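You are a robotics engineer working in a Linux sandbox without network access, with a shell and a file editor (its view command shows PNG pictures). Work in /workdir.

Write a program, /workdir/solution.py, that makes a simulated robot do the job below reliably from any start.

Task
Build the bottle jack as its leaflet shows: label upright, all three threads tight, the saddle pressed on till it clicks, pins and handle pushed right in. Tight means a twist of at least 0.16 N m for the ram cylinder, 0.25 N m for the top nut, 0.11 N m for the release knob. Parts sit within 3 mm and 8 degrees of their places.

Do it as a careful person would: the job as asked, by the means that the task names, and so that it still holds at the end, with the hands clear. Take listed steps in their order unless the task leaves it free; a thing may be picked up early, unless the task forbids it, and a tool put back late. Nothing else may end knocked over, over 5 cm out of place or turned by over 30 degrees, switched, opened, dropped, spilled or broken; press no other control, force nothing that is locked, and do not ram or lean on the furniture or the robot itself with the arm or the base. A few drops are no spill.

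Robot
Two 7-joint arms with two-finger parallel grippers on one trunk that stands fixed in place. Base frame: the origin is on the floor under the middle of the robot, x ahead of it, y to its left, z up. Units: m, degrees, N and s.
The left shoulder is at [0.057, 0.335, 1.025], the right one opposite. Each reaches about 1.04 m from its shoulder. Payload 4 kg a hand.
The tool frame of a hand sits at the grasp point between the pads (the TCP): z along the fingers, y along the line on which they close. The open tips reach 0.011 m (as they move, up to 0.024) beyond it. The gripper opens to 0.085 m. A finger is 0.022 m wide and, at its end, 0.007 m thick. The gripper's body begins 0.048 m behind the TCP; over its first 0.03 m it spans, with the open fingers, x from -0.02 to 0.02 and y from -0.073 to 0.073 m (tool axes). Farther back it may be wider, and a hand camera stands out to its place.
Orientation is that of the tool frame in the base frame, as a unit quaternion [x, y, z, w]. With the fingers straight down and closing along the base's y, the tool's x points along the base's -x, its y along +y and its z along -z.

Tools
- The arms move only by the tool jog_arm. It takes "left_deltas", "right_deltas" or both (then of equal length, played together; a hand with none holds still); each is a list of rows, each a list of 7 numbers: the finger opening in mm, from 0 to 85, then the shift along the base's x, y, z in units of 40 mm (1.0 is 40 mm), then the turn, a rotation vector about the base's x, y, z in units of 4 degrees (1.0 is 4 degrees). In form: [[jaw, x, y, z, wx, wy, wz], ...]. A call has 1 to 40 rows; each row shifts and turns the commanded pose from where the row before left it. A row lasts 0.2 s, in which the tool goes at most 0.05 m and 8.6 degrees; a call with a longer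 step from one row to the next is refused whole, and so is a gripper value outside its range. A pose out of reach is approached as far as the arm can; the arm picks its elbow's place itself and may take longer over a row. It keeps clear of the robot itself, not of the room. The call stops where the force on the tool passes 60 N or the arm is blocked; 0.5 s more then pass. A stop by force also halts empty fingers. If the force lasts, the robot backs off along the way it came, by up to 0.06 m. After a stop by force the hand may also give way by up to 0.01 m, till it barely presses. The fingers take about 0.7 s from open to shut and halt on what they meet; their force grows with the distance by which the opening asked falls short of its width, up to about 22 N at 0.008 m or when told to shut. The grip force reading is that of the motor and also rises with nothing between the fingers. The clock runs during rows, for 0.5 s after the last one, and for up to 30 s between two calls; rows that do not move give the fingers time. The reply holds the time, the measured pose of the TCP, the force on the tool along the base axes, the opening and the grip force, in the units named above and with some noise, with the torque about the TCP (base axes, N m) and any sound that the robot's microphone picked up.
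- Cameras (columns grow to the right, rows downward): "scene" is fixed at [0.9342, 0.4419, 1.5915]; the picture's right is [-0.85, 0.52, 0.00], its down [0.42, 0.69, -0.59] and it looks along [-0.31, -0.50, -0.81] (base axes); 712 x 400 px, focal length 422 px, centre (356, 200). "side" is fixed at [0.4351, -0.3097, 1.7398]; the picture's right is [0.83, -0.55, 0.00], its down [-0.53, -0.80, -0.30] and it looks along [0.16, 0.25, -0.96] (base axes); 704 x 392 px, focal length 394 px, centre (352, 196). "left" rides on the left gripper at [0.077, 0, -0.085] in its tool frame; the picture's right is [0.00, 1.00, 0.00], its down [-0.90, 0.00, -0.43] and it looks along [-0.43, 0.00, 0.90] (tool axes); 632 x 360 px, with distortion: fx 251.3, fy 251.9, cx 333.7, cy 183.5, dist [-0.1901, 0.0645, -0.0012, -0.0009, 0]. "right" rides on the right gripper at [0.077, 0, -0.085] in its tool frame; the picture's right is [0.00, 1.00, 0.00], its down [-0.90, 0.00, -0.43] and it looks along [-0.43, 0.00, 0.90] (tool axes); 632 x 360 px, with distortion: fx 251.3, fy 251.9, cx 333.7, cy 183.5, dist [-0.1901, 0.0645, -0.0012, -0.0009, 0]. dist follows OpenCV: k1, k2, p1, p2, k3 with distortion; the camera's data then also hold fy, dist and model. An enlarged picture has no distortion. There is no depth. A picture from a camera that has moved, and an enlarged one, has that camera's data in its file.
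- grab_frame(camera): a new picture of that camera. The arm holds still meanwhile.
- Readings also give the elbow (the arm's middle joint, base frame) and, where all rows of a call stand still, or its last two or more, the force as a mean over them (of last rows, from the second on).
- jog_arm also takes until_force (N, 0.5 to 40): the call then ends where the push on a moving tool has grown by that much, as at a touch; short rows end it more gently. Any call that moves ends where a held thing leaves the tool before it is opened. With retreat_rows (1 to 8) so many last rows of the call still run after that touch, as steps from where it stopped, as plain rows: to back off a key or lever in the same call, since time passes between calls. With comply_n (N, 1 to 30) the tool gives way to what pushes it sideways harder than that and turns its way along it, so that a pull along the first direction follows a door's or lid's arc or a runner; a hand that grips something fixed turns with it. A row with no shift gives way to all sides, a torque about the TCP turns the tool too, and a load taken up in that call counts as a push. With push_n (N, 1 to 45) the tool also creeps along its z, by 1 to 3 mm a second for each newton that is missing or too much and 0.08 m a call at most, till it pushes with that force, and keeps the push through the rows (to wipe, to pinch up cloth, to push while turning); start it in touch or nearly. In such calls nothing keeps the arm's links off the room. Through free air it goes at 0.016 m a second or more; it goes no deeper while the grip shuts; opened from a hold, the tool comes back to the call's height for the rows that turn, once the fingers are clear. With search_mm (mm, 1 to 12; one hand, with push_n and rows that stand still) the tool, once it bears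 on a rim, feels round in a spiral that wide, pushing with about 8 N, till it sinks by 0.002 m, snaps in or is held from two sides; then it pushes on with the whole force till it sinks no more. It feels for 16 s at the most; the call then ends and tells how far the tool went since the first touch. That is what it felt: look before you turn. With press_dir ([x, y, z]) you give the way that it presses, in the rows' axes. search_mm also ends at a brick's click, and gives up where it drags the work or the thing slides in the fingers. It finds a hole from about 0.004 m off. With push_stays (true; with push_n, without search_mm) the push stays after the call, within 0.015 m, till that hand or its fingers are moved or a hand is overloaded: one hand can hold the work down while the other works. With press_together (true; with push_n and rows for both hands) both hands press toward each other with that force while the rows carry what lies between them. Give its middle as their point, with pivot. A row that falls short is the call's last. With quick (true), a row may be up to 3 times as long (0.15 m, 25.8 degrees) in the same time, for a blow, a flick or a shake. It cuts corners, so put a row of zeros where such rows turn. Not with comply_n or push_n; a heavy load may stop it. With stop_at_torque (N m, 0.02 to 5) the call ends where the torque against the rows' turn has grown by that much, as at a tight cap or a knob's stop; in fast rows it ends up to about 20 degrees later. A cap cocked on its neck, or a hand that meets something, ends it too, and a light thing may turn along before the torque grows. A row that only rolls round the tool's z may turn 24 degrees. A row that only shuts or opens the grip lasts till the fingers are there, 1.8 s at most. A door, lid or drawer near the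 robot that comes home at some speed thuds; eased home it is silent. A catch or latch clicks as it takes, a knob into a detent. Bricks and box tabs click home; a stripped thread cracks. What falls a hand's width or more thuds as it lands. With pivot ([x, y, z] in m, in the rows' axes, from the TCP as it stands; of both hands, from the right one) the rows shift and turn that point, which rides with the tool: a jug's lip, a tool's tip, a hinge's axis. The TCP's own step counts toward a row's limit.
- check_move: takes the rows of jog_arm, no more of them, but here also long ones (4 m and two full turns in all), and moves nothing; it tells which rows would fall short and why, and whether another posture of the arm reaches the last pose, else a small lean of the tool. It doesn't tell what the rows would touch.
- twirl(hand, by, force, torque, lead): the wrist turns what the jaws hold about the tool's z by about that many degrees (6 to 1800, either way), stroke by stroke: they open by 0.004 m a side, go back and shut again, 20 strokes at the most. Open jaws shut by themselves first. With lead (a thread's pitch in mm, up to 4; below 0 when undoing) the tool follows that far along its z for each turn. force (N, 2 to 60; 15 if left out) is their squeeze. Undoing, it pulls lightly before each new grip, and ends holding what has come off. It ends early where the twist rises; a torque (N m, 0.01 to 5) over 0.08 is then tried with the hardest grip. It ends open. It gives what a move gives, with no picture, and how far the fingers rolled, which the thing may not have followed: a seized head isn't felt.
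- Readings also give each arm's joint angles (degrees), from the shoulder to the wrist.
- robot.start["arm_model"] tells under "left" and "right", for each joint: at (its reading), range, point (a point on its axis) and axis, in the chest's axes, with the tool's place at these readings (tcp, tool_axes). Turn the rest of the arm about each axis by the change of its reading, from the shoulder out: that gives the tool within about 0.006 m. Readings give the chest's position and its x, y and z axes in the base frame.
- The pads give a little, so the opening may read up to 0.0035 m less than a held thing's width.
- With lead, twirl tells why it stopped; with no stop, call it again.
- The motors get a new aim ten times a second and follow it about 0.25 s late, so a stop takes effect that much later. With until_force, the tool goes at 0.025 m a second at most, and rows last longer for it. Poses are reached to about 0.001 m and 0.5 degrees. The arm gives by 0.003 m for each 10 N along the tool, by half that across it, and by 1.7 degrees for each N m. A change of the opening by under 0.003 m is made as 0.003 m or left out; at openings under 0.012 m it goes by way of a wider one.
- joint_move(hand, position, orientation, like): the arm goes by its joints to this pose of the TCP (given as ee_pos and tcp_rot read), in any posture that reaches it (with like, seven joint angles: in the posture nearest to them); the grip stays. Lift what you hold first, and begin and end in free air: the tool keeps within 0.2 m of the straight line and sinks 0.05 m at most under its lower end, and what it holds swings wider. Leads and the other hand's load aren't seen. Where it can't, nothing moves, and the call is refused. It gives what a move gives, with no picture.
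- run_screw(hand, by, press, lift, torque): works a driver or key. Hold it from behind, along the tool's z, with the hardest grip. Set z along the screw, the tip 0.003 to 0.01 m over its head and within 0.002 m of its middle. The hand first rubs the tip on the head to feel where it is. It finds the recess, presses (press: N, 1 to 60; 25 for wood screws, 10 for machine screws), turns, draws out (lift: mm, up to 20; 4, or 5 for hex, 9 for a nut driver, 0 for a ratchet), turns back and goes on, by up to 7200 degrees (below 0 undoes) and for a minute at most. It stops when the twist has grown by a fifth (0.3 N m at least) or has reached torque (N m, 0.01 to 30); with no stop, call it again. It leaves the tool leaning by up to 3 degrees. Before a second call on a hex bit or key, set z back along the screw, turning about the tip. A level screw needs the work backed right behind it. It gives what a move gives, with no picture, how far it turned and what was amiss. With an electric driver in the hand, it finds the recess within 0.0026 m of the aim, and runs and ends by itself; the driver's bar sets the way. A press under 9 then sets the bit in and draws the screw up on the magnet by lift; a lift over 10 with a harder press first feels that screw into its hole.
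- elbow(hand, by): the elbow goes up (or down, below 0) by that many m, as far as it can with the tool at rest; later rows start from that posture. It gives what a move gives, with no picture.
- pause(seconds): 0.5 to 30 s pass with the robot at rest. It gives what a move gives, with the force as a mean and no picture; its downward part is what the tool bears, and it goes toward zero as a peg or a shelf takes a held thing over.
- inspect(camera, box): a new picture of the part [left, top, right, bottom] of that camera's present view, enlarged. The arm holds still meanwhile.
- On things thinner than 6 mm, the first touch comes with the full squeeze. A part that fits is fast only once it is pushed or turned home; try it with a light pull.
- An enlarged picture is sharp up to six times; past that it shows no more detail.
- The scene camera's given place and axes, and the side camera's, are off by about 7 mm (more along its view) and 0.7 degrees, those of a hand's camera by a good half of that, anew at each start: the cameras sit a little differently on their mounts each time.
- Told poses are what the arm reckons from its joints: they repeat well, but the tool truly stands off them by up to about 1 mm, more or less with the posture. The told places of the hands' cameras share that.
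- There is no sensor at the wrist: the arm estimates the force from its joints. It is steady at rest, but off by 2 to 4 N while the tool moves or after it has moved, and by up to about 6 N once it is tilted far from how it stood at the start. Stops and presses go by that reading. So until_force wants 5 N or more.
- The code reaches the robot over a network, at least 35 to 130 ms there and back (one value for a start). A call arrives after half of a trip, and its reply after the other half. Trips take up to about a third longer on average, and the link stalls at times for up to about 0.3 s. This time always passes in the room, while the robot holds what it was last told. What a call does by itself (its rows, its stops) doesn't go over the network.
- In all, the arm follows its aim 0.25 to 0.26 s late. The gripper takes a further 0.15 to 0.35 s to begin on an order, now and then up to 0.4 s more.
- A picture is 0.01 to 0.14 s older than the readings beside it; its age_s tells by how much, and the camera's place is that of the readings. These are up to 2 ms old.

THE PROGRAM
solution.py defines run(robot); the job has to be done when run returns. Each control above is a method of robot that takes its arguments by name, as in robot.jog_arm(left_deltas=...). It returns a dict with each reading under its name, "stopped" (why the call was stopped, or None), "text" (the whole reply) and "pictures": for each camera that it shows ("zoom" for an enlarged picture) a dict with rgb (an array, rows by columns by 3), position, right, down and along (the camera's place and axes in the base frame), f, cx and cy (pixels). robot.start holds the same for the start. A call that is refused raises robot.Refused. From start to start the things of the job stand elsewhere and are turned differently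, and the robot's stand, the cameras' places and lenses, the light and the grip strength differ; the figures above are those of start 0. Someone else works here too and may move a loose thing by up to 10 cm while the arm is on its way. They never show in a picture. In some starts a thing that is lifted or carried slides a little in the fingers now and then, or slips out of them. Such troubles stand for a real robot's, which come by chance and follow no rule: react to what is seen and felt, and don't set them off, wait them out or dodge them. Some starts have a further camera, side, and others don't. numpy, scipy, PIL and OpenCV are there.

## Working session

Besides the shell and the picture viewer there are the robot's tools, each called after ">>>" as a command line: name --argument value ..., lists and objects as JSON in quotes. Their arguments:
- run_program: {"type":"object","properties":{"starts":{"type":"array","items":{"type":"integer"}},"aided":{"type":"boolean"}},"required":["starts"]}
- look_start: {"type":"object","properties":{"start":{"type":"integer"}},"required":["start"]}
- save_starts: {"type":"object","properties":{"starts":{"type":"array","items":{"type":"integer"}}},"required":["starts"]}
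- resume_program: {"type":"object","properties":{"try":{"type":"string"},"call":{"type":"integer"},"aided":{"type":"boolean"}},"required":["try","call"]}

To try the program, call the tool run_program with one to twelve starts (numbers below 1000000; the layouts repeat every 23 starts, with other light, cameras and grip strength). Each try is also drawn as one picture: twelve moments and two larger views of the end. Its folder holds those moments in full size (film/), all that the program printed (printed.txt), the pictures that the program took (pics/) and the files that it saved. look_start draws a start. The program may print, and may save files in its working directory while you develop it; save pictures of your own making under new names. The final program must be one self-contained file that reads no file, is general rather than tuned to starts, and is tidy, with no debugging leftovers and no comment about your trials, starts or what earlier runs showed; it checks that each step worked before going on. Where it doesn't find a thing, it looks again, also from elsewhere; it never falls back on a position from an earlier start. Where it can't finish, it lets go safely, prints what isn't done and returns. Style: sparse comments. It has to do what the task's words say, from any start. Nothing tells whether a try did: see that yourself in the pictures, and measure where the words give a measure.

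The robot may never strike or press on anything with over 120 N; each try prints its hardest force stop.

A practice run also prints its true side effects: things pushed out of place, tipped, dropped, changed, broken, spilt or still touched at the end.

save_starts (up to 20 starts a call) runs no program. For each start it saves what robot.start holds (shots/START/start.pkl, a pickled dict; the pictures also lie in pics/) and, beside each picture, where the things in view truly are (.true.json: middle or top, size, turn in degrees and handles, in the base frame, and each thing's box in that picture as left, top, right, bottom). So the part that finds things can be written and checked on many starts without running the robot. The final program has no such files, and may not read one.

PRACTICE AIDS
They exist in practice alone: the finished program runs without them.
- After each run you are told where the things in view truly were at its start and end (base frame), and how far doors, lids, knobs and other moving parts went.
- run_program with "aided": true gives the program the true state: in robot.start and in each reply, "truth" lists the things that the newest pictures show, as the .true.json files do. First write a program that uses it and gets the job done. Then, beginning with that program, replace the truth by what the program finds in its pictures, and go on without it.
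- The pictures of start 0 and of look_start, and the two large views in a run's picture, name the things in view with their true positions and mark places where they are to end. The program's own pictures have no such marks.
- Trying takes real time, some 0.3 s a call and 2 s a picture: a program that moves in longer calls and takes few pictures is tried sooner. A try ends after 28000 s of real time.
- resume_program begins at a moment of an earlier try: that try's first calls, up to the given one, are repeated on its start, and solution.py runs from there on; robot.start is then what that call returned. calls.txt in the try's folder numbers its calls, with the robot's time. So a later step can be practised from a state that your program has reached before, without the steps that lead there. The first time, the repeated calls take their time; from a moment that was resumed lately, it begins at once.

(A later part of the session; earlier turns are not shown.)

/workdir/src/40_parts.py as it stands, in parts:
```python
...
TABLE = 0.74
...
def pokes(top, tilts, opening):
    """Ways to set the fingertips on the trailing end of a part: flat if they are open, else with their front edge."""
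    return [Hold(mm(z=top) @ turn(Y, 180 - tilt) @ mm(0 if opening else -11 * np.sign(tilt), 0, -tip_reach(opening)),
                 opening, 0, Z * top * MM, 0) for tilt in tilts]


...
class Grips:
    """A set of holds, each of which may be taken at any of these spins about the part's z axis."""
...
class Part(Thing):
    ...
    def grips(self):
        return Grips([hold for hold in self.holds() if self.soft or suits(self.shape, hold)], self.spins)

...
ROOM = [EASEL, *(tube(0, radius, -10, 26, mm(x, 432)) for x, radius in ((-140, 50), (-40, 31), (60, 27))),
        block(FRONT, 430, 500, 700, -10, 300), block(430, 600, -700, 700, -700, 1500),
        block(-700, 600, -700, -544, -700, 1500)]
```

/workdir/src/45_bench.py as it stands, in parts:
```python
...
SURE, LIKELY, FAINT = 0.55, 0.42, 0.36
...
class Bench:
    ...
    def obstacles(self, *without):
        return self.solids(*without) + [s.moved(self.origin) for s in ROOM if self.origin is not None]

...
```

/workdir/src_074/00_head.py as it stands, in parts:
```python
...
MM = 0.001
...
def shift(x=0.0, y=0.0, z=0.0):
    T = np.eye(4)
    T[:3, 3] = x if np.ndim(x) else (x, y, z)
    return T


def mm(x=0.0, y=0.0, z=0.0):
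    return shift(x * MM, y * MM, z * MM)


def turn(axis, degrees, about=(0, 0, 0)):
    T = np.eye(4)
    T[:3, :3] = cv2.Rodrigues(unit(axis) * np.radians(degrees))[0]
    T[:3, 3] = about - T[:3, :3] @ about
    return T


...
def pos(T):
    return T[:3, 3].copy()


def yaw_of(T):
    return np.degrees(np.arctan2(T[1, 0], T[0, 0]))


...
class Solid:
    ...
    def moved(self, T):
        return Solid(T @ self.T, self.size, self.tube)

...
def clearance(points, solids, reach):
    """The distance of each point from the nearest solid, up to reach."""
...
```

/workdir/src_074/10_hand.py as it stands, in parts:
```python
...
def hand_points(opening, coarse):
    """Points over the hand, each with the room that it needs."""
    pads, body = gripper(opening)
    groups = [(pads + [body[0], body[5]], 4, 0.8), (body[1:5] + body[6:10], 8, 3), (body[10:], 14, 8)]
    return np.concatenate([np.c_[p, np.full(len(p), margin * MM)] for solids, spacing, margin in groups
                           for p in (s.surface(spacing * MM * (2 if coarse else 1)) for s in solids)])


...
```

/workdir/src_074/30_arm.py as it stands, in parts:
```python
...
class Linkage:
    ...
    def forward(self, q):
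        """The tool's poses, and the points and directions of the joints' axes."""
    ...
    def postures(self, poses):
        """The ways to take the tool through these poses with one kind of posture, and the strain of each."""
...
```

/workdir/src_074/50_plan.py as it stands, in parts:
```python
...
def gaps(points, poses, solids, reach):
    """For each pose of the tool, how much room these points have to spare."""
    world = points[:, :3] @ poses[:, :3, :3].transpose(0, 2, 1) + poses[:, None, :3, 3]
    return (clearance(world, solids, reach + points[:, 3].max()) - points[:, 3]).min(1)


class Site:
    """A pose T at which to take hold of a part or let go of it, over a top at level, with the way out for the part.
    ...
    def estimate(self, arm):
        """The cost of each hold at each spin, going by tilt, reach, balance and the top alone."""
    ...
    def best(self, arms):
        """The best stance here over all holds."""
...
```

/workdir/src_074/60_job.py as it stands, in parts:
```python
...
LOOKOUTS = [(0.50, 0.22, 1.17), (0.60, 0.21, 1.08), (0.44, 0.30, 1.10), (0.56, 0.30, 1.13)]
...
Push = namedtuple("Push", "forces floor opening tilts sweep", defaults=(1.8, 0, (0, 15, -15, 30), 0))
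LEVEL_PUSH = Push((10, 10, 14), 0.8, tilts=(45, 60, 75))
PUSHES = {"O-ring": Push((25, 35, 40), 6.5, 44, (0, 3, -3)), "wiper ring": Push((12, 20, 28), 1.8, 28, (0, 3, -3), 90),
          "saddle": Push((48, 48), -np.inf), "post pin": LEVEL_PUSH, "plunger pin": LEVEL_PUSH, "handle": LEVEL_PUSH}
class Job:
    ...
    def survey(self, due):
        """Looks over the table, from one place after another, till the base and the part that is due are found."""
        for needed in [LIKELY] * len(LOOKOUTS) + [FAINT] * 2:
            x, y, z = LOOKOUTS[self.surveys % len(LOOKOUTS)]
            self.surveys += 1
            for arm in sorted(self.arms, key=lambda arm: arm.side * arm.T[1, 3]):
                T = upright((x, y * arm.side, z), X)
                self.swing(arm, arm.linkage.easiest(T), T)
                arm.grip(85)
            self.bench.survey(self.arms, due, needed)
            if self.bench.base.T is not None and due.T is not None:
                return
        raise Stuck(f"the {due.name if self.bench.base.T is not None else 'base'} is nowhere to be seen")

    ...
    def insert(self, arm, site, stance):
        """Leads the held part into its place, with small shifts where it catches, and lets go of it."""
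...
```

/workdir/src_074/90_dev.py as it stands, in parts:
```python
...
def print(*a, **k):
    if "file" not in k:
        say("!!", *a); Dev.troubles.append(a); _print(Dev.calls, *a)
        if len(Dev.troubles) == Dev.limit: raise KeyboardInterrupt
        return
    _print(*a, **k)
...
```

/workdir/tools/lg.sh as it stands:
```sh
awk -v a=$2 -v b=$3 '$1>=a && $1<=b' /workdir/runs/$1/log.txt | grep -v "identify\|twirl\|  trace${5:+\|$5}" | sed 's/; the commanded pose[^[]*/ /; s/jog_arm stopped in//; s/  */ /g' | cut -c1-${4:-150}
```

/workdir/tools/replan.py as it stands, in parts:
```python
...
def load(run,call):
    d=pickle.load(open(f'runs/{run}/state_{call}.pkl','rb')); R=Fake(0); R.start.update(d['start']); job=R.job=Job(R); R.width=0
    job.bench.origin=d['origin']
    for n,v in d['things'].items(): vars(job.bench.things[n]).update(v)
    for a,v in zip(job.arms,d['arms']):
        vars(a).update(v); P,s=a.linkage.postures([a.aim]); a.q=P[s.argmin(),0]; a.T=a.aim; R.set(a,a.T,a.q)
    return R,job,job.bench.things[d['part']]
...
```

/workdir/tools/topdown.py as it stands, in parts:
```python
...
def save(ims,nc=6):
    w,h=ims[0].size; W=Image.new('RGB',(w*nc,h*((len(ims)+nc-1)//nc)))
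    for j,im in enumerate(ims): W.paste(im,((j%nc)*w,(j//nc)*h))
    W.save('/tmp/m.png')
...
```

View /workdir/runs/075_start117/film.png

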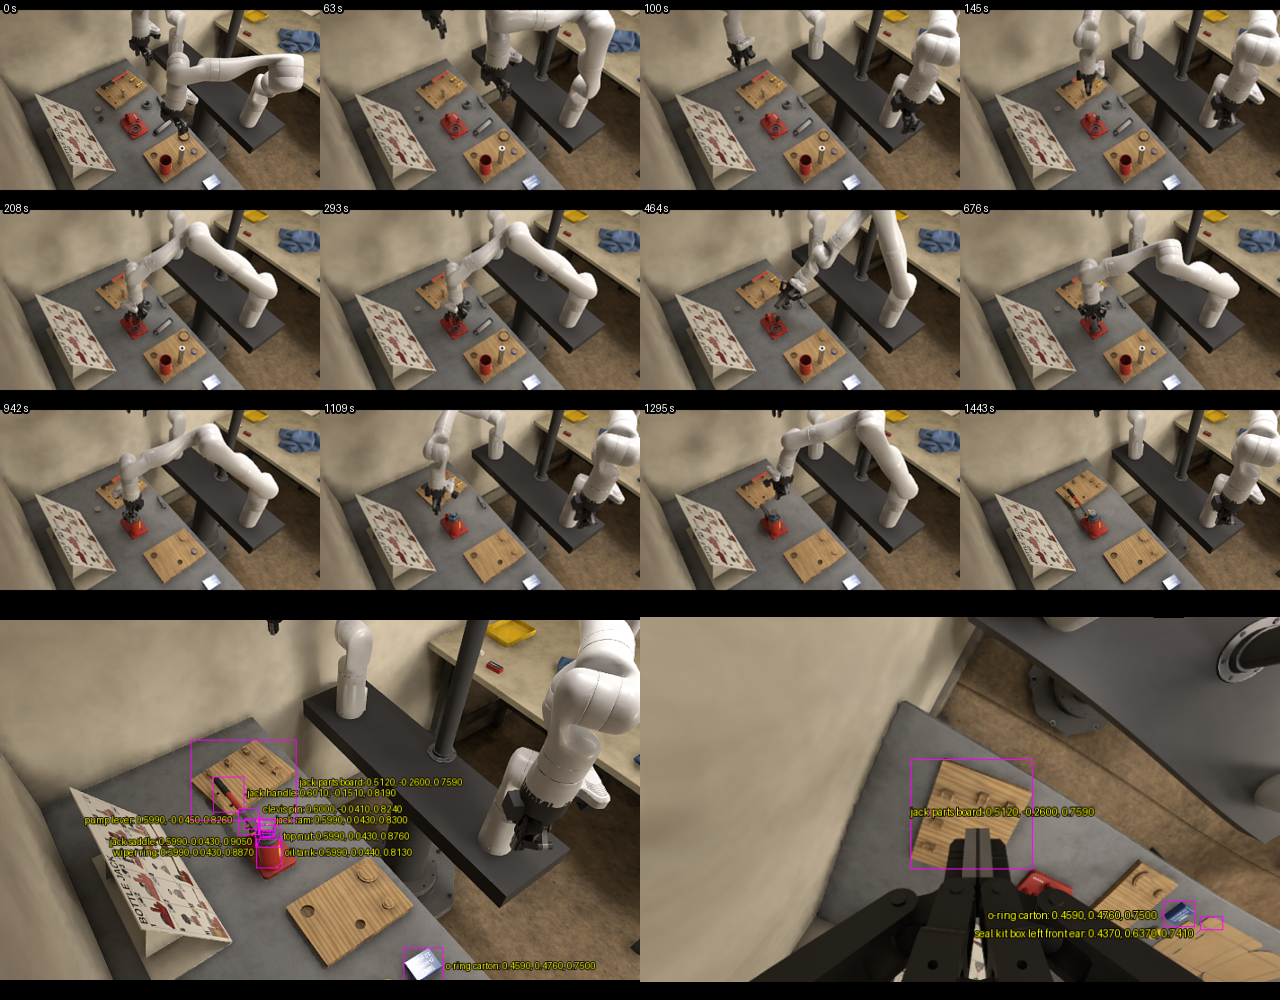

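```bash
cd /workdir && python - <<'E'
from PIL import Image, ImageDraw
import glob
fs=sorted(glob.glob('runs/075_start117/pics/*_zoom.png'))[-12:]
W,H=474,270
S=Image.new('RGB',(W*3,H*4))
for k,f in enumerate(fs):
    im=Image.open(f).convert('RGB').resize((W,H)); ImageDraw.Draw(im).text((4,4),f.split('/')[-1],fill=(255,255,0)); S.paste(im,(k%3*W,k//3*H))
S.save('/tmp/m.png')
E
```

```text
(no output)
```

View /tmp/m.png

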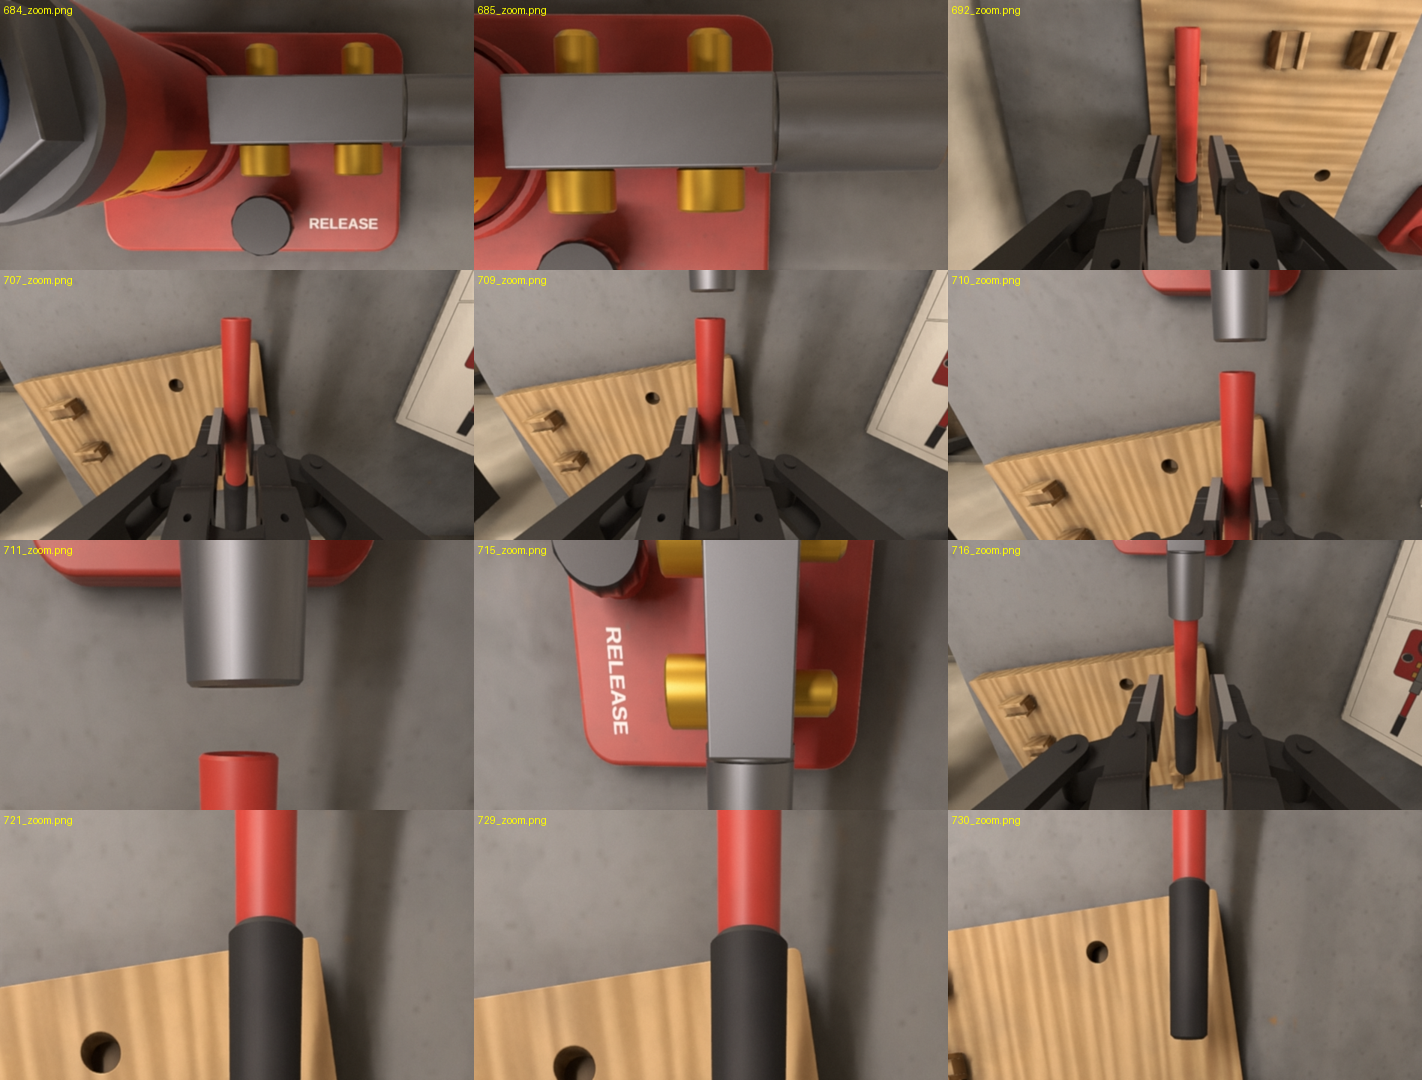

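```bash
cd /workdir && cat tools/replan.py; cat runs/075_start122/printed.txt | cut -c1-200 | tail -5; tail -95 runs/075_start122/calls.txt | awk '{printf "%s:%s ", $1, $4}'; echo; grep -l crack runs/07[04]*/log.txt; ls runs/074_start76/state* runs/070_start53/state* 2>/dev/null | tr '\n' ' '
```

```text
import sys; sys.path.insert(0,'tools')
from fake import *
def load(run,call):
    d=pickle.load(open(f'runs/{run}/state_{call}.pkl','rb')); R=Fake(0); R.start.update(d['start']); job=R.job=Job(R); R.width=0
    job.bench.origin=d['origin']
    for n,v in d['things'].items(): vars(job.bench.things[n]).update(v)
    for a,v in zip(job.arms,d['arms']):
        vars(a).update(v); P,s=a.linkage.postures([a.aim]); a.q=P[s.argmin(),0]; a.T=a.aim; R.set(a,a.T,a.q)
    return R,job,job.bench.things[d['part']]
if __name__=='__main__':
    np.set_printoptions(suppress=True,linewidth=200)
    R,job,part=load(sys.argv[1],int(sys.argv[2])); m=job.plan(part); arm=m.pick.arm
    Bench.spot=lambda *a:None; R.width=m.pick.hold.width
    jm=R.joint_move
    def j(hand,position,orientation,like):
        if hand==arm.name: print(np.round(like),np.round(position,3),np.round(Rotation.from_quat(orientation).as_matrix()[:,2],2),np.round(Rotation.from_quat(orientation).as_matrix()[:,0],2))
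        return jm(hand,position,orientation,like)
    R.joint_move=j; job.take(part,m.start,m.pick); print('taken',arm.q.round(),pos(arm.T).round(3)); job.travel(arm,m.place.postures[:,-1],m.place.look); print(arm.linkage.range.T)
handle: no hand can get at the handle
718:joint_move 719:joint_move 720:joint_move 721:jog_arm 722:inspect 723:jog_arm 724:jog_arm 725:jog_arm 726:joint_move 727:joint_move 728:joint_move 729:joint_move 730:joint_move 731:joint_move 732:joint_move 733:joint_move 734:joint_move 735:joint_move 736:joint_move 737:jog_arm 738:inspect 739:jog_arm 740:inspect 741:inspect 742:inspect 743:jog_arm 744:jog_arm 745:jog_arm 746:jog_arm 747:inspect 748:jog_arm 749:inspect 750:inspect 751:inspect 752:jog_arm 753:jog_arm 754:jog_arm 755:inspect 756:inspect 757:joint_move 758:joint_move 759:jog_arm 760:joint_move 761:joint_move 762:joint_move 763:joint_move 764:joint_move 765:joint_move 766:joint_move 767:jog_arm 768:inspect 769:inspect 770:inspect 771:inspect 772:inspect 773:inspect 774:inspect 775:inspect 776:inspect 777:inspect 778:inspect 779:inspect 780:inspect 781:inspect 782:inspect 783:inspect 784:inspect 785:inspect 786:inspect 787:inspect 788:jog_arm 789:joint_move 790:joint_move 791:joint_move 792:joint_move 793:joint_move 794:joint_move 795:joint_move 796:joint_move 797:joint_move 798:inspect 799:jog_arm 800:jog_arm 801:jog_arm 802:jog_arm 803:jog_arm 804:inspect 805:inspect 806:joint_move 807:joint_move 808:joint_move 809:joint_move 810:joint_move 811:joint_move 812:joint_move 
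runs/074_start76/state_112.pkl runs/074_start76/state_14.pkl runs/074_start76/state_171.pkl runs/074_start76/state_187.pkl runs/074_start76/state_230.pkl runs/074_start76/state_256.pkl runs/074_start76/state_278.pkl runs/074_start76/state_293.pkl runs/074_start76/state_84.pkl 
```

View /workdir/runs/075_start122/film.png

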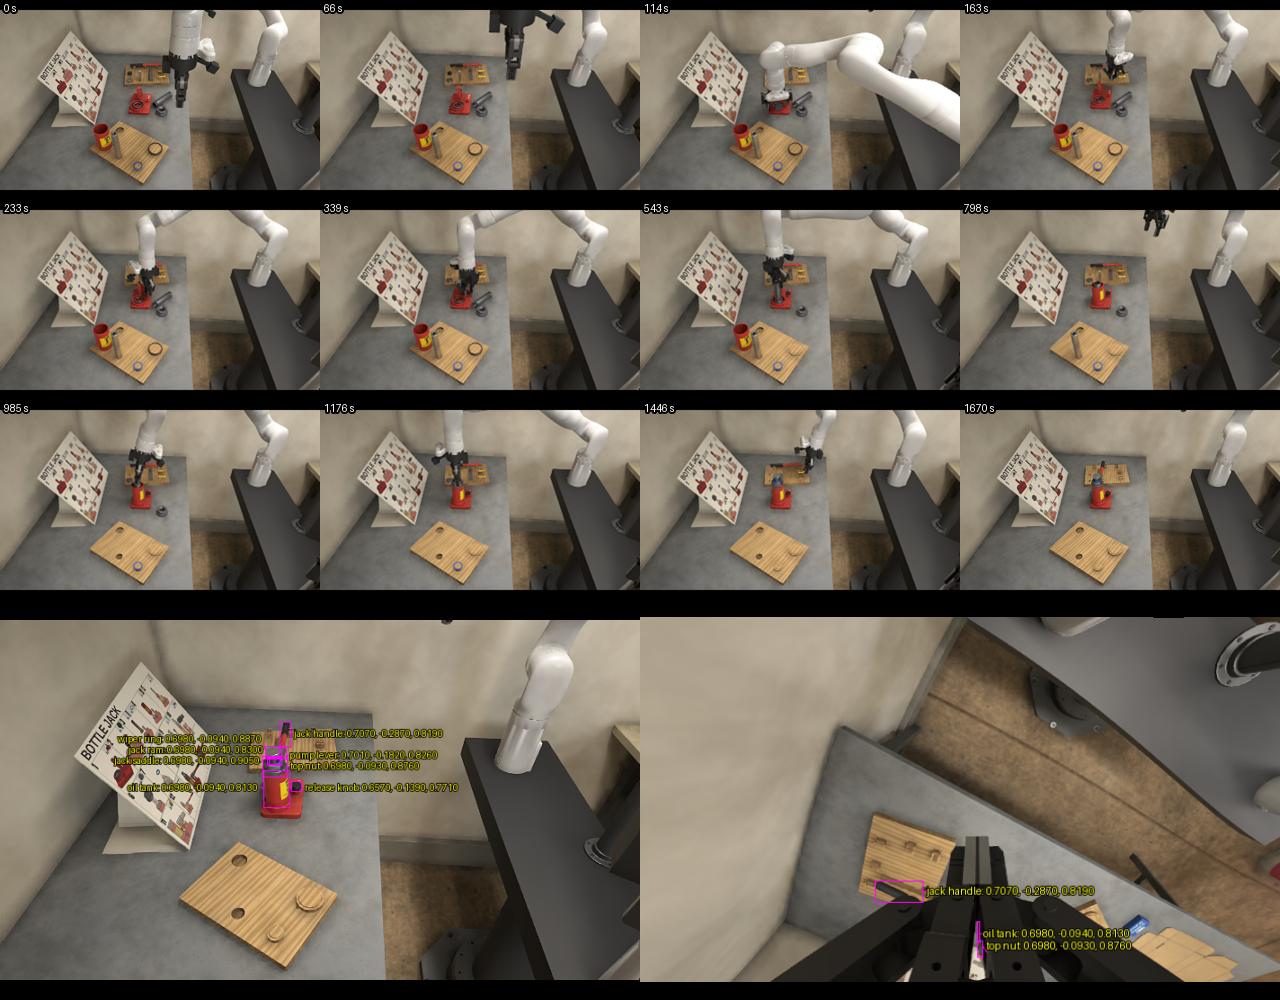

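```bash
cd /workdir && export OMP_NUM_THREADS=1 OPENBLAS_NUM_THREADS=1 && cat > /tmp/h.py <<'E'
import sys; sys.path.insert(0,'tools')
from replan import *
np.set_printoptions(suppress=True,linewidth=200,precision=3)
R,job,part=load('074_start76',278); b=job.bench
print(pos(b.origin),yaw_of(b.origin),pos(b.base.T))
def trial(x,y,yaw,tilts,sagv=0,verbose=False):
    b.base.T=shift(x,y,TABLE)@turn(Z,yaw)
    for p in b.parts: p.T=b.base.T@p.goal@p.sag; p.fitted=True
    part=b.things['handle']; part.T=part.T@turn(X,sagv)
    top,place=part.shape.at[:,2].max()/MM,b.base.T@part.goal
    axis,above=place[:3,2],6
    line=part.T; start=shift(axis*above*MM-axis*(axis@(pos(line)-pos(place))))@line
    out=[]
    for t in tilts:
        s=Site(part,start,np.zeros(3),TABLE,b.obstacles(part),grips=Grips(pokes(top,(t,),0)))
        st=s.best(job.arms); out.append(round(float(st.cost),1))
        if verbose:
            arm=job.arms[1]; e=s.estimate(arm)[:,0]
            for k in np.flatnonzero(e<np.inf):
                tool=start@s.grips.tools[k,0]; near=np.array([tool,tool@mm(z=-20),tool@mm(z=-40)])
                g=[round(gaps(hand_points(0,False),near,[q],6*MM).min()/MM,1) for q in ROOM_]
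                P,_=arm.linkage.postures(near[::-1])
                bones=arm.linkage.bones(arm.linkage.forward(P.reshape(-1,7))[1]).reshape(len(P),-1,3) if len(P) else None
                print(t,k*15,round(float(e[k]),1),'spare',round(gaps(hand_points(0,False),near,s.solids,6*MM).min()/MM,1),g,len(P), None if bones is None else clearance(bones,s.solids,0.1).min(1).max().round(3))
    return out
ROOM_=[s.moved(b.origin) for s in (ROOM[0],ROOM[-1])]
print(trial(0.698,-0.094,3,(45,60,75),0,True))
for y in (-0.08,-0.09,-0.094,-0.1,-0.106):
  for yaw in (0,3,6): print(y,yaw,trial(0.698,y,yaw,(45,60,75,82,88)))
E
python /tmp/h.py; cat src/10_hand.py | sed -n 1,70p
```

```text
[ 0.699 -0.057  0.74 ] -0.07753104677466018 [ 0.698 -0.085  0.74 ]
45 285 1.0 spare -47.6 [np.float64(6.0), np.float64(-47.6)] 7 -0.074
45 300 1.1 spare -48.3 [np.float64(6.0), np.float64(-48.3)] 7 -0.073
45 315 1.4 spare -47.9 [np.float64(6.0), np.float64(-47.9)] 4 -0.074
45 330 1.8 spare -46.3 [np.float64(6.0), np.float64(-46.3)] 9 -0.076
60 270 2.8 spare -0.9 [np.float64(6.0), np.float64(-0.9)] 6 -0.009
60 285 0.5 spare -3.3 [np.float64(6.0), np.float64(-3.3)] 9 -0.012
60 300 0.7 spare -4.2 [np.float64(6.0), np.float64(-4.2)] 7 -0.014
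60 315 1.0 spare -3.6 [np.float64(6.0), np.float64(-3.6)] 8 -0.013
60 330 1.5 spare -1.6 [np.float64(6.0), np.float64(-1.6)] 9 -0.01
75 270 0.4 spare 6.0 [np.float64(6.0), np.float64(6.0)] 8 0.076
75 285 0.2 spare 6.0 [np.float64(6.0), np.float64(6.0)] 8 0.072
75 300 0.4 spare 6.0 [np.float64(6.0), np.float64(6.0)] 7 0.071
75 315 0.8 spare 6.0 [np.float64(6.0), np.float64(6.0)] 12 0.071
75 330 1.3 spare 6.0 [np.float64(6.0), np.float64(6.0)] 7 0.075
[inf, inf, 0.4]
-0.08 0 [inf, inf, 0.1, 0.1, 0.0]
-0.08 3 [inf, inf, 0.2, 0.1, 0.0]
-0.08 6 [inf, inf, 0.2, 0.1, 0.1]
-0.09 0 [inf, inf, 0.1, 0.1, 0.0]
-0.09 3 [inf, inf, 0.2, 0.1, 0.0]
-0.09 6 [inf, inf, 1.9, 0.1, 0.1]
-0.094 0 [inf, inf, 0.1, 0.1, 0.0]
-0.094 3 [inf, inf, 0.4, 0.1, 0.0]
-0.094 6 [inf, inf, 2.1, 0.1, 0.1]
-0.1 0 [inf, inf, 0.8, 0.1, 0.0]
-0.1 3 [inf, inf, inf, 0.1, 0.0]
-0.1 6 [inf, inf, inf, 0.1, 0.1]
-0.106 0 [inf, inf, 1.3, 0.1, 0.0]
-0.106 3 [inf, inf, inf, 0.1, 0.0]
-0.106 6 [inf, inf, inf, 0.1, 0.1]

# ---------------------------------------------------------------- the gripper

MOUNT = frame([0.077, 0, -0.0845], [-0.9026, 0, -0.4305], [-0.4305, 0, 0.9026])


def tip_reach(opening):
    """How far the fingertips stand beyond the TCP at that opening, in mm."""
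    return np.sqrt(57.5 ** 2 - (opening / 2 - 5.7) ** 2) - 34


def link(a, b, thick, wide):
    a, b = np.array([0, *a]), np.array([0, *b])
    return block(-thick, thick, -wide, wide, -thick / 2, norm(b - a) + thick / 2, frame(a * MM, X, b - a))


@lru_cache(None)
def gripper(opening):
    """Pads and the rest of the hand as solids in the tool frame; the opening is in whole mm."""
    y, tip = opening / 2, tip_reach(opening)
    knuckle = np.array([y + 7.5, tip - 44.5])
    swing = np.arctan2(37, 44) - np.arctan2(knuckle[0] - 13.2, knuckle[1] + 77.5)
    crank = np.array([30.6, -83.5]) + 31.8 * np.array([np.cos(swing - 0.13), np.sin(swing - 0.13)])
    pads = [block(-11, 11, y, y + 7.5, tip - 37.5, tip)]
    body = [block(-8, 8, y + 7, y + 13, tip - 40, tip - 9),
            block(-13.5, 13.5, y + 1, y + 29, tip - 56, tip - 38),
            link((13.2, -77.5), knuckle, 6, 19.5),
            link(crank, knuckle + (18, -6.5), 6, 14),
            link((30.6, -83.5), crank, 7, 10)]
    pads, body = ([s.moved(turn(Z, a)) for s in side for a in (0, 180)] for side in (pads, body))
    body += [block(-38, 38, -38, 38, -100, -62), tube(0, 43, -220, -88),
             block(30, 100, -24, 24, -128, -72), block(0, 85, -48, 48, -205, -140)]
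    return pads, body


@lru_cache(None)
def hand_points(opening, coarse):
    """Points over the hand, each with the room that it needs."""
    pads, body = gripper(opening)
    groups = [(pads + [body[0], body[5]], 4, 0.8), (body[1:5] + body[6:10], 8, 3), (body[10:], 14, 8)]
    return np.concatenate([np.c_[p, np.full(len(p), margin * MM)] for solids, spacing, margin in groups
                           for p in (s.surface(spacing * MM * (2 if coarse else 1)) for s in solids)])


@lru_cache(None)
def hand_corners(opening):
    """The corners of the pads, the knuckles and the camera, with the room that each needs over the table."""
    pads, body = gripper(opening)
    groups = [(pads, 1.7), ([body[1], body[3], body[6], body[8]], 8), (body[-2:], 15)]
    signs = np.array(list(product((-1, 1), repeat=3)))
    return np.concatenate([np.c_[apply(s.T, signs * s.size), np.full(8, floor * MM)] for solids, floor in groups for s in solids])


def pad_faces(opening):
    """The edges of the pads' light side faces, which the hand's camera always sees."""
    y, tip = opening / 2, tip_reach(opening)
    lines = [((y + 1.5, tip - 36), (y + 1.5, tip - 4)), ((y + 6.6, tip - 36), (y + 6.6, tip - 13)),
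             ((y + 2, tip - 37), (y + 6.1, tip - 37))]
    lines = np.array([[(11, side * y, z) for y, z in line] for line in lines for side in (-1, 1)]) * MM
    at = np.linspace(lines[:, 0], lines[:, 1], 12)
    span = np.broadcast_to(lines[:, 1] - lines[:, 0], at.shape).reshape(-1, 3)
    return Edges(at.reshape(-1, 3), unit(span), np.sqrt(np.linalg.norm(span, axis=1) * 0.03) / 12)


def pad_patches(opening):
    """Points on those light faces, and points on the dark fingers round them."""
    y, tip = opening / 2, tip_reach(opening)
    light = [(a, b) for a in (2.4, 5.7) for b in (16, 23, 30, 35.8)]
    dark = [(7.8, 18), (7.8, 24), (7.8, 30), (0.4, 20), (0.4, 30), (4, 38.6)]
    return [np.array([(11, side * (y + a), tip - b) for a, b in patch for side in (-1, 1)]) * MM for patch in (light, dark)]
```

```bash
cd /workdir && sh tools/lg.sh 074_start73 700 1010 | cut -c1-170 | head -50; grep "identify lever" runs/074_start73/log.txt | cut -c1-200; echo; sh tools/lg.sh 074_start81 436 560 | cut -c1-170 | head -30;  grep "identify top nut" runs/074_start81/log.txt | cut -c1-200
```

```text
 702 1446 CHAOS lever [ 566.7 -202.3 819.1]
 702 1446 !! lever: chaos
 754 1487 survey 423s missing ['lever']
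 792 1534 survey 335s missing ['lever']
 832 1577 survey 281s missing ['lever']
 864 1623 survey 154s missing ['lever']
 904 1664 survey 136s missing ['lever']
 936 1710 survey 141s missing []
 936 1710 PLAN lever to goal right tilt 0/15 w19 cost 0.7 0s
 951 1785 spot lever s0.45/0.5x20 moved [-1.8 1.2 1.8] e[-0.2 1.2 -0.9] y-82 t167
 951 1785 PLAN lever to stop [ 434. -119.1 753.6] right tilt 28/45 w19 cost 8.4 1s
 960 1803 spot lever s0.47/0.56x20 moved [ 0.8 -0.8 1. ] e[0.7 0.4 0.1] y-82 t167
 962 1808 squeeze [(0.0, 20.7, 29.7)] F [-1.3 -0.9 1.2] off [-0.6 -0.4 -0.4]
 973 1822 load lever True s0.45/0.62x14 slid [-0.5 0.2 0. ] [-0.3 4.6 -0.4] e[0.3 0.2 0.5] y-13 t93
 984 1839 load lever True s0.55/0.57x14 slid [ 0.1 -0.1 0. ] [-0.2 0.3 0.2] e[0.2 1.2 1.3] y-104 t88
 985 1842 let go at [-154.2 41.1 -58.6] F [-2.6 1.3 4.8]
 987 1846 PLAN lever to goal right tilt 45/45 w19 cost 3.8 0s
 995 1859 spot lever s0.77/0.77x11 moved [0.5 1.3 0. ] e[ 0.1 0.8 -0.1] y-92 t90
 997 1863 squeeze [(0.0, 19.3, 29.4)] F [-0.6 1.7 -0.3] off [ 0.2 0. -0.1]
1008 1877 load lever True s0.07/0.69x14 slid [-1.1 0. 8.4] [ -0.1 -17. -0.1] e[0.1 0.4 0.4] y-90 t17
  48    17  identify lever 0.56  rough [0.61] zoom [0.56] [ 581.1 -281.4  770.7] yaw -6 t0 e[ 0.1  0.6 -0.3] y-96 t0
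 738  1487  identify lever 0  rough [0.26] zoom [0.07] 
 738  1487  identify lever 0  rough [0.22] zoom [] 
 746  1487  identify lever 0  rough [0.38, 0.35, 0.3, 0.27] zoom [0.26, 0.24, 0.17, 0.25] 
 754  1487  identify lever 0 askew rough [0.47, 0.42, 0.38, 0.37] zoom [0.27, 0.3, 0.33, 0.29] 
 776  1534  identify lever 0  rough [0.17] zoom [] 
 776  1534  identify lever 0  rough [0.2] zoom [] 
 784  1534  identify lever 0  rough [0.28, 0.27, 0.26, 0.26] zoom [0.25, 0.22, 0.21, 0.22] 
 792  1534  identify lever 0 askew rough [0.41, 0.38, 0.36, 0.34] zoom [0.4, 0.35, 0.32, 0.26] 
 814  1577  identify lever 0  rough [0.22] zoom [] 
 816  1577  identify lever 0  rough [0.33] zoom [0.2] 
 824  1577  identify lever 0  rough [0.31, 0.3, 0.28, 0.26] zoom [0.21, 0.17, 0.15, 0.17] 
 832  1577  identify lever 0 askew rough [0.43, 0.36, 0.35, 0.34] zoom [0.45, 0.31, 0.27, 0.21] 
 854  1623  identify lever 0  rough [0.17] zoom [] 
 854  1623  identify lever 0  rough [0.18] zoom [] 
 856  1623  identify lever 0  rough [0.26, 0.24, 0.22, 0.21] zoom [0.25] 
 864  1623  identify lever 0 askew rough [0.47, 0.41, 0.37, 0.36] zoom [0.37, 0.39, 0.31, 0.27] 
 888  1664  identify lever 0  rough [0.26] zoom [0.07] 
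 888  1664  identify lever 0  rough [0.21] zoom [] 
 896  1664  identify lever 0  rough [0.35, 0.33, 0.32, 0.31] zoom [0.27, 0.25, 0.24, 0.18] 
 904  1664  identify lever 0 askew rough [0.47, 0.42, 0.38, 0.37] zoom [0.35, 0.34, 0.25, 0.32] 
 926  1710  identify lever 0  rough [0.17] zoom [] 
 926  1710  identify lever 0  rough [0.19] zoom [] 
 934  1710  identify lever 0  rough [0.29, 0.27, 0.26, 0.26] zoom [0.24, 0.21, 0.22, 0.2] 
 936  1710  identify lever 0.42 askew rough [0.41, 0.39, 0.34, 0.33] zoom [0.42] [ 520.7 -186.   760.3] yaw 7 t15 e[ 1.7  0.  -2.7] y-82 t167

 443 982 spot top nut s0.04/0.04x12 
 443 982 !! top nut: the top nut is not where it was seen
 492 1023 survey 42s missing []
 492 1023 PLAN top nut to goal right tilt 45/45 w44 cost 2.8 0s
 504 1073 spot top nut s0.05/0.05x12 
 504 1073 !! top nut: the top nut is not where it was seen
 540 1088 survey 43s missing []
 540 1088 PLAN top nut to goal left tilt 15/15 w44 cost 1.9 0s
 550 1136 spot top nut s0.54/0.58x12 moved [-1.8 0.1 0.8] e[0.6 0.2 0.8] y71 t0
 552 1141 squeeze [(0.0, 43.9, 25.9)] F [-1.7 -0.1 -0.5] off [ 0. 0. -0.4]
 555 1146 CHAOS top nut [753.1 31. 784. ]
 555 1146 !! top nut: chaos
  42    18  identify top nut 0  rough [0.06] zoom [] 
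  58    18  identify top nut 0.67  rough [0.66, 0.53, 0.21, 0.19] zoom [0.67] [810.1  -9.1 753. ] yaw 8 t0 e[ 0.1 -1.1 -0. ] y68 t0
 476  1023  identify top nut 0  rough [0.09] zoom [] 
 484  1023  identify top nut 0.48  rough [0.94, 0.88, 0.76, 0.64] zoom [0.48, 0.45, 0.36, 0.37] [835.5  55.1 768.3] yaw 64 t90 e[82.5 24.1 15.3] y71 t0
 492  1023  identify top nut 0 askew rough [0.93, 0.91, 0.91, 0.89] zoom [0.45, 0.43, 0.43, 0.52] 
 530  1088  identify top nut 0  rough [0.07] zoom [] 
 532  1088  identify top nut 0.63  rough [0.67, 0.48, 0.29, 0.29] zoom [0.63] [755.4  31.1 753. ] yaw 12 t0 e[2.4 0.1 0. ] y71 t0
 540  1088  identify top nut 0 askew rough [0.66, 0.48, 0.46, 0.45] zoom [0.61, 0.43, 0.47, 0.44] 
 589  1190  identify top nut 0  rough [0.06] zoom [] 
 591  1190  identify top nut 0  rough [0.28] zoom [0.16] 
 593  1190  identify top nut 0.6  rough [0.64, 0.46, 0.42, 0.21] zoom [0.6] [768.3  31.8 753. ] yaw 11 t0 e[ 3.3 -0.2  0. ] y71 t0
 601  1190  identify top nut 0 askew rough [0.59, 0.48, 0.46, 0.45] zoom [0.55, 0.31, 0.32, 0.54] 
```

```bash
cd /workdir && cat tools/rec.py tools/drops.py tools/ps.py | head -120; grep -n "LEVER" -A8 src/15_shapes.py | head -30
```

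```text
import sys,os
sys.path.insert(0,'/workdir/tools')
from dev import *
class Rec:
    def __init__(s,run):
        s.dir=sorted(glob.glob('/workdir/runs/*_start*'))[-1] if run=='-' else sorted(glob.glob(f'/workdir/runs/{run}*'))[0]
        s.rec=pickle.load(open(s.dir+'/rec.pkl','rb'))
        fs=sorted(glob.glob(s.dir+'/pics/*_zoom.png'),key=lambda f:int(os.path.basename(f).split('_')[0]))
        s.shots=[r for r in s.rec if r['kind']=='shot']
        if len(fs)!=len(s.shots): print('count',len(fs),len(s.shots))
        for r,f in zip(s.shots[::-1],fs[::-1]): r['file']=f
        s.by={r['call']:r for r in s.shots}
    def view(s,call):
        r=s.by[call]; pads,body=gripper(int(round(r['opening'])))
        v=View(dict(rgb=np.array(Image.open(r['file']).convert('RGB')),f=r['f'],cx=r['centre'][0]+.5,cy=r['centre'][1]+.5),r['T'],[x.moved(r['tool']) for x in pads+body[:-3]],r['white'])
        v.tool=r['tool']; v.truth=r['truth']; return v
    def bench(s,call):
        b=Bench()
        r=[r for r in s.rec if 'state' in r and r['call']<=call][-1]
        for n,(T,f) in r['state'].items(): b.things[n].T,b.things[n].fitted=T,f
        b.origin=b.base.T; return b
    def sheet(s,calls,nc=3):
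        ims=[]
        for c in calls:
            c=min(s.by,key=lambda k:abs(k-c)); ims.append(overlay(s.view(c),[],text=str(c)))
        sheet(ims,nc)
if __name__=='__main__':
    Rec(sys.argv[1]).sheet([int(a) for a in sys.argv[2:]],min(3,len(sys.argv)-2))
def mosaics(R,call):
    out=[]; pads,body=gripper(85)
    for r in [r for r in R.rec if r['kind']=='mosaic' and r['call']<=call][-2:]:
        rgb=cv2.imdecode(r['png'],1); v=View(dict(rgb=rgb,f=r['f'],cx=r['centre'][0]+.5,cy=r['centre'][1]+.5),r['T'],[x.moved(r['tool']) for x in pads+body[:-3]],r['white'])
        v.blank=np.unpackbits(r['blank'])[:rgb.shape[0]*rgb.shape[1]].reshape(rgb.shape[:2])>0
        H,W=rgb.shape[:2]; G=np.stack([*np.meshgrid(np.arange(W),np.arange(H))],-1).reshape(-1,2); P=apply(v.T,np.c_[(G-v.centre)/v.f,np.ones(len(G))]*(v.eye[2]-TABLE))
        v.blank=cv2.dilate((cv2.dilate(hidden(P,v.eye,v.screens).reshape(H,W).astype(np.uint8),np.ones((7,7)))|v.blank).astype(np.uint8),np.ones((5,5)))>0; out.append(v)
    return out
import sys
sys.path.insert(0,'/workdir/tools')
from rec import *
RUNS=['066_start1','066_start4','066_start8','066_start11','066_start15','066_start18']
def Rx(run):
    R=Rec.__new__(Rec); R.dir='/workdir/runs/'+run
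    R.rec=pickle.load(open(R.dir+'/rec.pkl','rb'))
    fs=sorted(glob.glob(R.dir+'/pics/*_zoom.png'),key=lambda f:int(os.path.basename(f).split('_')[0]))
    R.shots=[r for r in R.rec if r['kind']=='shot']
    for r,f in zip(R.shots[::-1],fs[::-1]): r['file']=f
    R.by={r['call']:r for r in R.shots}
    return R
def drops(runs=RUNS):
    for run in runs:
        R=Rx(run)
        for r in R.rec:
            if r['kind']=='drop': yield run,R,r
if __name__=='__main__':
    b=Bench()
    for k,(run,R,r) in enumerate(drops()):
        p=b.things[r['name']]; c=apply(r['lost'],p.shape.centre); t=r['true']
        print(k,run[9:],r['call'],r['name'],np.round(c*1000).astype(int), t and (np.round(np.array(t['centre'])*1000).astype(int).tolist(),t['tilt'],round(norm((c-t['centre'])[:2])*1000)))
import sys,glob,os
from PIL import Image,ImageDraw
run=sys.argv[1]; ims=[]
fs=sorted(glob.glob(f'/workdir/runs/{run}/pics/*_zoom.png'),key=lambda f:int(os.path.basename(f).split('_')[0]))
ins=[int(c.split()[0]) for c in open(f'/workdir/runs/{run}/calls.txt') if c.split()[3]=='inspect']
by=dict(zip(ins[::-1],fs[::-1]))
for c in map(int,sys.argv[2:]):
    c=min(by,key=lambda k:abs(k-c)); im=Image.open(by[c]).convert('RGB').rotate(180); ImageDraw.Draw(im).text((3,3),str(c),fill=(255,255,0)); ims.append(im)
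nc=min(3,len(ims)); w,h=ims[0].size; W=Image.new('RGB',(w*nc,h*((len(ims)+nc-1)//nc)))
for j,im in enumerate(ims): W.paste(im,((j%nc)*w,(j//nc)*h))
W.save('/tmp/m.png')
22:LEVER = Shape(channel(9.5, 25.4, 3, -43.7, 13.6), slab(-6.5, 6.5, 10.6, 13.6, 6, 23),
23-              cross_hole(0, 10.7, 9.5), cross_hole(-30, 10.7, 9.5),
24-              barrel(8.25, 11, -82.1, -43.2, 0.85, 0.85, mm(z=13.5) @ ALONG_Y), tube(0, 9, -44.7, -41.5, mm(z=13.5) @ ALONG_Y))
25-PIN = Shape(barrel(0, 5, 0, 31, 1), barrel(0, 8, 30, 40, 0.8))
26-HANDLE = Shape(barrel(5.8, 7.8, 0, 116.4, 0.6), barrel(0, 9.8, 115.4, 190, 1.7))
27-
28-
29-def pedestal(x, y, outer, spigot):
30-    return [*barrel(0, outer, 17, 27, 0.3, T=mm(x, y)), tube(0, spigot, 27, 30, mm(x, y))]
```

```bash
cd /workdir && python - <<'E'
import sys
sys.path.insert(0,'tools'); from ed import *
sub('60_job.py', "tilts=(45, 60, 75))", "tilts=(45, 60, 75, 83))",
    "for needed in [LIKELY] * len(LOOKOUTS) + [FAINT] * 2:", "for needed in np.repeat((LIKELY, FAINT), len(LOOKOUTS)):")
sub('40_parts.py', "opening, 0, Z * top * MM, 0) for tilt in tilts]", "opening, 0, Z * top * MM, max(tilt - 75, 0) / 4) for tilt in tilts]")
E
diff -r src_074 src; grep -nE "INSTALL (plunger pin|handle)|finish| press (plunger pin|handle|post)|height (handle|plunger pin)" runs/074_start77/log.txt | tail -14 | cut -c1-140; ls runs/074_start77/state* | sort -t_ -k3 -n | tail -6
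cat > exp/steep.py <<'E'
LEVEL_PUSH = LEVEL_PUSH._replace(tilts=(83,))
for _n in ("post pin", "plunger pin", "handle"): PUSHES[_n] = LEVEL_PUSH
E
cat tools/mk.sh
```

```text
diff -r src_074/40_parts.py src/40_parts.py
53c53
<                  opening, 0, Z * top * MM, 0) for tilt in tilts]
---
>                  opening, 0, Z * top * MM, max(tilt - 75, 0) / 4) for tilt in tilts]
214c214,215
<              + makeshifts(15.6, 1, 114, (-10, 20), (2.5,), sides=(0,)) + makeshifts(19.6, 118, 188, (-22, -10), (2.5,), sides=(0,)),
---
>              + makeshifts(15.6, 1, 114, (-10, 20), (2.5,), sides=(0,))
>              + makeshifts(19.6, 118, 188, (-22, -10), (2.5,), sides=(0,)),
diff -r src_074/60_job.py src/60_job.py
12c12
< LEVEL_PUSH = Push((10, 10, 14), 0.8, tilts=(45, 60, 75))
---
> LEVEL_PUSH = Push((10, 10, 14), 0.8, tilts=(45, 60, 75, 83))
70c70
<         for needed in [LIKELY] * len(LOOKOUTS) + [FAINT] * 2:
---
>         for needed in np.repeat((LIKELY, FAINT), len(LOOKOUTS)):
237: 844  1769  finish
248: 865  1797  finish
259: 887  1831  finish
263: 903  1861  press post pin 10 -0.8
266: 905  1861 INSTALL plunger pin
274: 927  1900  finish
276: 929  1900  height plunger pin 7.5 s0.2/0.6x4 e[-0.  -0.6  0.6] y-90 t27
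278: 939  1918  press plunger pin 10 -0.9
280: 941  1918  height plunger pin -0.3 s0.69/0.69x3 e[-0.1 -0.4  1.2] y-89 t26
281: 941  1918 INSTALL handle
289: 968  1964  finish
291: 970  1964  height handle 2.3 s0.89/0.89x2 e[ 0.3 -1.  -1.2] y-89 t5
293: 980  1980  press handle 10 0.5
295: 982  1980  height handle 1.7 s0.86/0.86x3 e[-0.1 -0.5 -0.7] y-90 t5
runs/074_start77/state_867.pkl
runs/074_start77/state_887.pkl
runs/074_start77/state_905.pkl
runs/074_start77/state_927.pkl
runs/074_start77/state_941.pkl
runs/074_start77/state_968.pkl
# usage: mk.sh [state.pkl|-] [experiment.py]
cd /workdir; (cat src/[0-8]*.py; head -1 tools/truthmap.py; cat src/90_dev.py
if [ -n "$1" ] && [ "$1" != "-" ]; then echo "RESUME = '$(base64 -w0 $1)'"; fi
if [ -n "$2" ]; then cat $2; fi) > solution.py; python3 -m py_compile solution.py && wc -l solution.py
```

```bash
cd /workdir && sh tools/mk.sh runs/074_start77/state_927.pkl exp/steep.py
```

```text
2427 solution.py
```

>>> resume_program --try "074_start77" --call 927 --aided true

```text
start 77: the program ran to its end; ended at 1999 s after 61 calls; force stops 0; side effects: none; picture: runs/076_start77/film.png
truly, at the start (base frame, m): tank o-ring middle [0.465, 0.191, 0.769], turned -96.0 degrees; oil tank middle [0.696, -0.006, 0.79], turned -179.0 degrees; jack ram middle [0.575, 0.276, 0.82], turned -96.0 degrees; wiper ring middle [0.487, 0.284, 0.769], turned -96.0 degrees; pump plunger middle [0.6, -0.177, 0.786], turned -88.0 degrees; pump lever middle [0.407, -0.05, 0.753], turned -65.0 degrees; clevis pin middle [0.479, -0.185, 0.775], turned -88.0 degrees; clevis pin middle [0.481, -0.243, 0.775], turned -88.0 degrees; jack handle middle [0.566, -0.309, 0.778], turned 2.0 degrees; ram cylinder middle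 [0.647, 0.382, 0.756], turned -12.0 degrees; top nut middle [0.557, 0.185, 0.771], turned -96.0 degrees; jack saddle middle [0.623, -0.107, 0.75], turned -88.0 degrees; release knob middle [0.68, -0.077, 0.753], turned -46.0 degrees; jack parts board middle [0.561, 0.225, 0.755], turned -96.0 degrees; o-ring carton middle [0.459, 0.476, 0.75], turned -4.0 degrees; jack base middle [0.589, 0.01, 0.788], turned -90.0 degrees
truly, at the end (base frame, m): tank o-ring middle [0.598, 0.044, 0.761], turned 95.0 degrees; oil tank middle [0.599, 0.043, 0.813], turned -92.0 degrees; jack ram middle [0.599, 0.044, 0.83], turned 46.0 degrees; wiper ring middle [0.599, 0.044, 0.887], turned -160.0 degrees; pump plunger middle [0.599, -0.04, 0.796], turned -90.0 degrees; pump lever middle [0.599, -0.045, 0.826], turned -90.0 degrees; clevis pin middle [0.599, -0.01, 0.826], turned -90.0 degrees; clevis pin middle [0.599, -0.041, 0.824], turned -90.0 degrees; jack handle middle [0.6, -0.151, 0.819], turned -90.0 degrees; ram cylinder middle [0.599, 0.044, 0.815], turned 94.0 degrees; top nut middle [0.599, 0.044, 0.876], turned 109.0 degrees; jack saddle middle [0.599, 0.044, 0.905], turned 41.0 degrees; release knob middle [0.556, 0.0, 0.771], turned -119.0 degrees; o-ring carton middle [0.459, 0.476, 0.75], turned -4.0 degrees; seal kit box left front ear middle [0.437, 0.637, 0.741], turned to -0.0 degrees (shut 90.0, open 0.0)
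truly, parts that move: seal kit box left front ear turns from 90 (shut) to 0 (open) degrees: -0 at the start, -0 to -0 on the way, -0 at the end; seal kit box inner wall turns from 90 (shut) to 0 (open) degrees: -0 at the start, -0 to -0 on the way, -0 at the end
done 2 calls 988 clock 1999 real 1634
```

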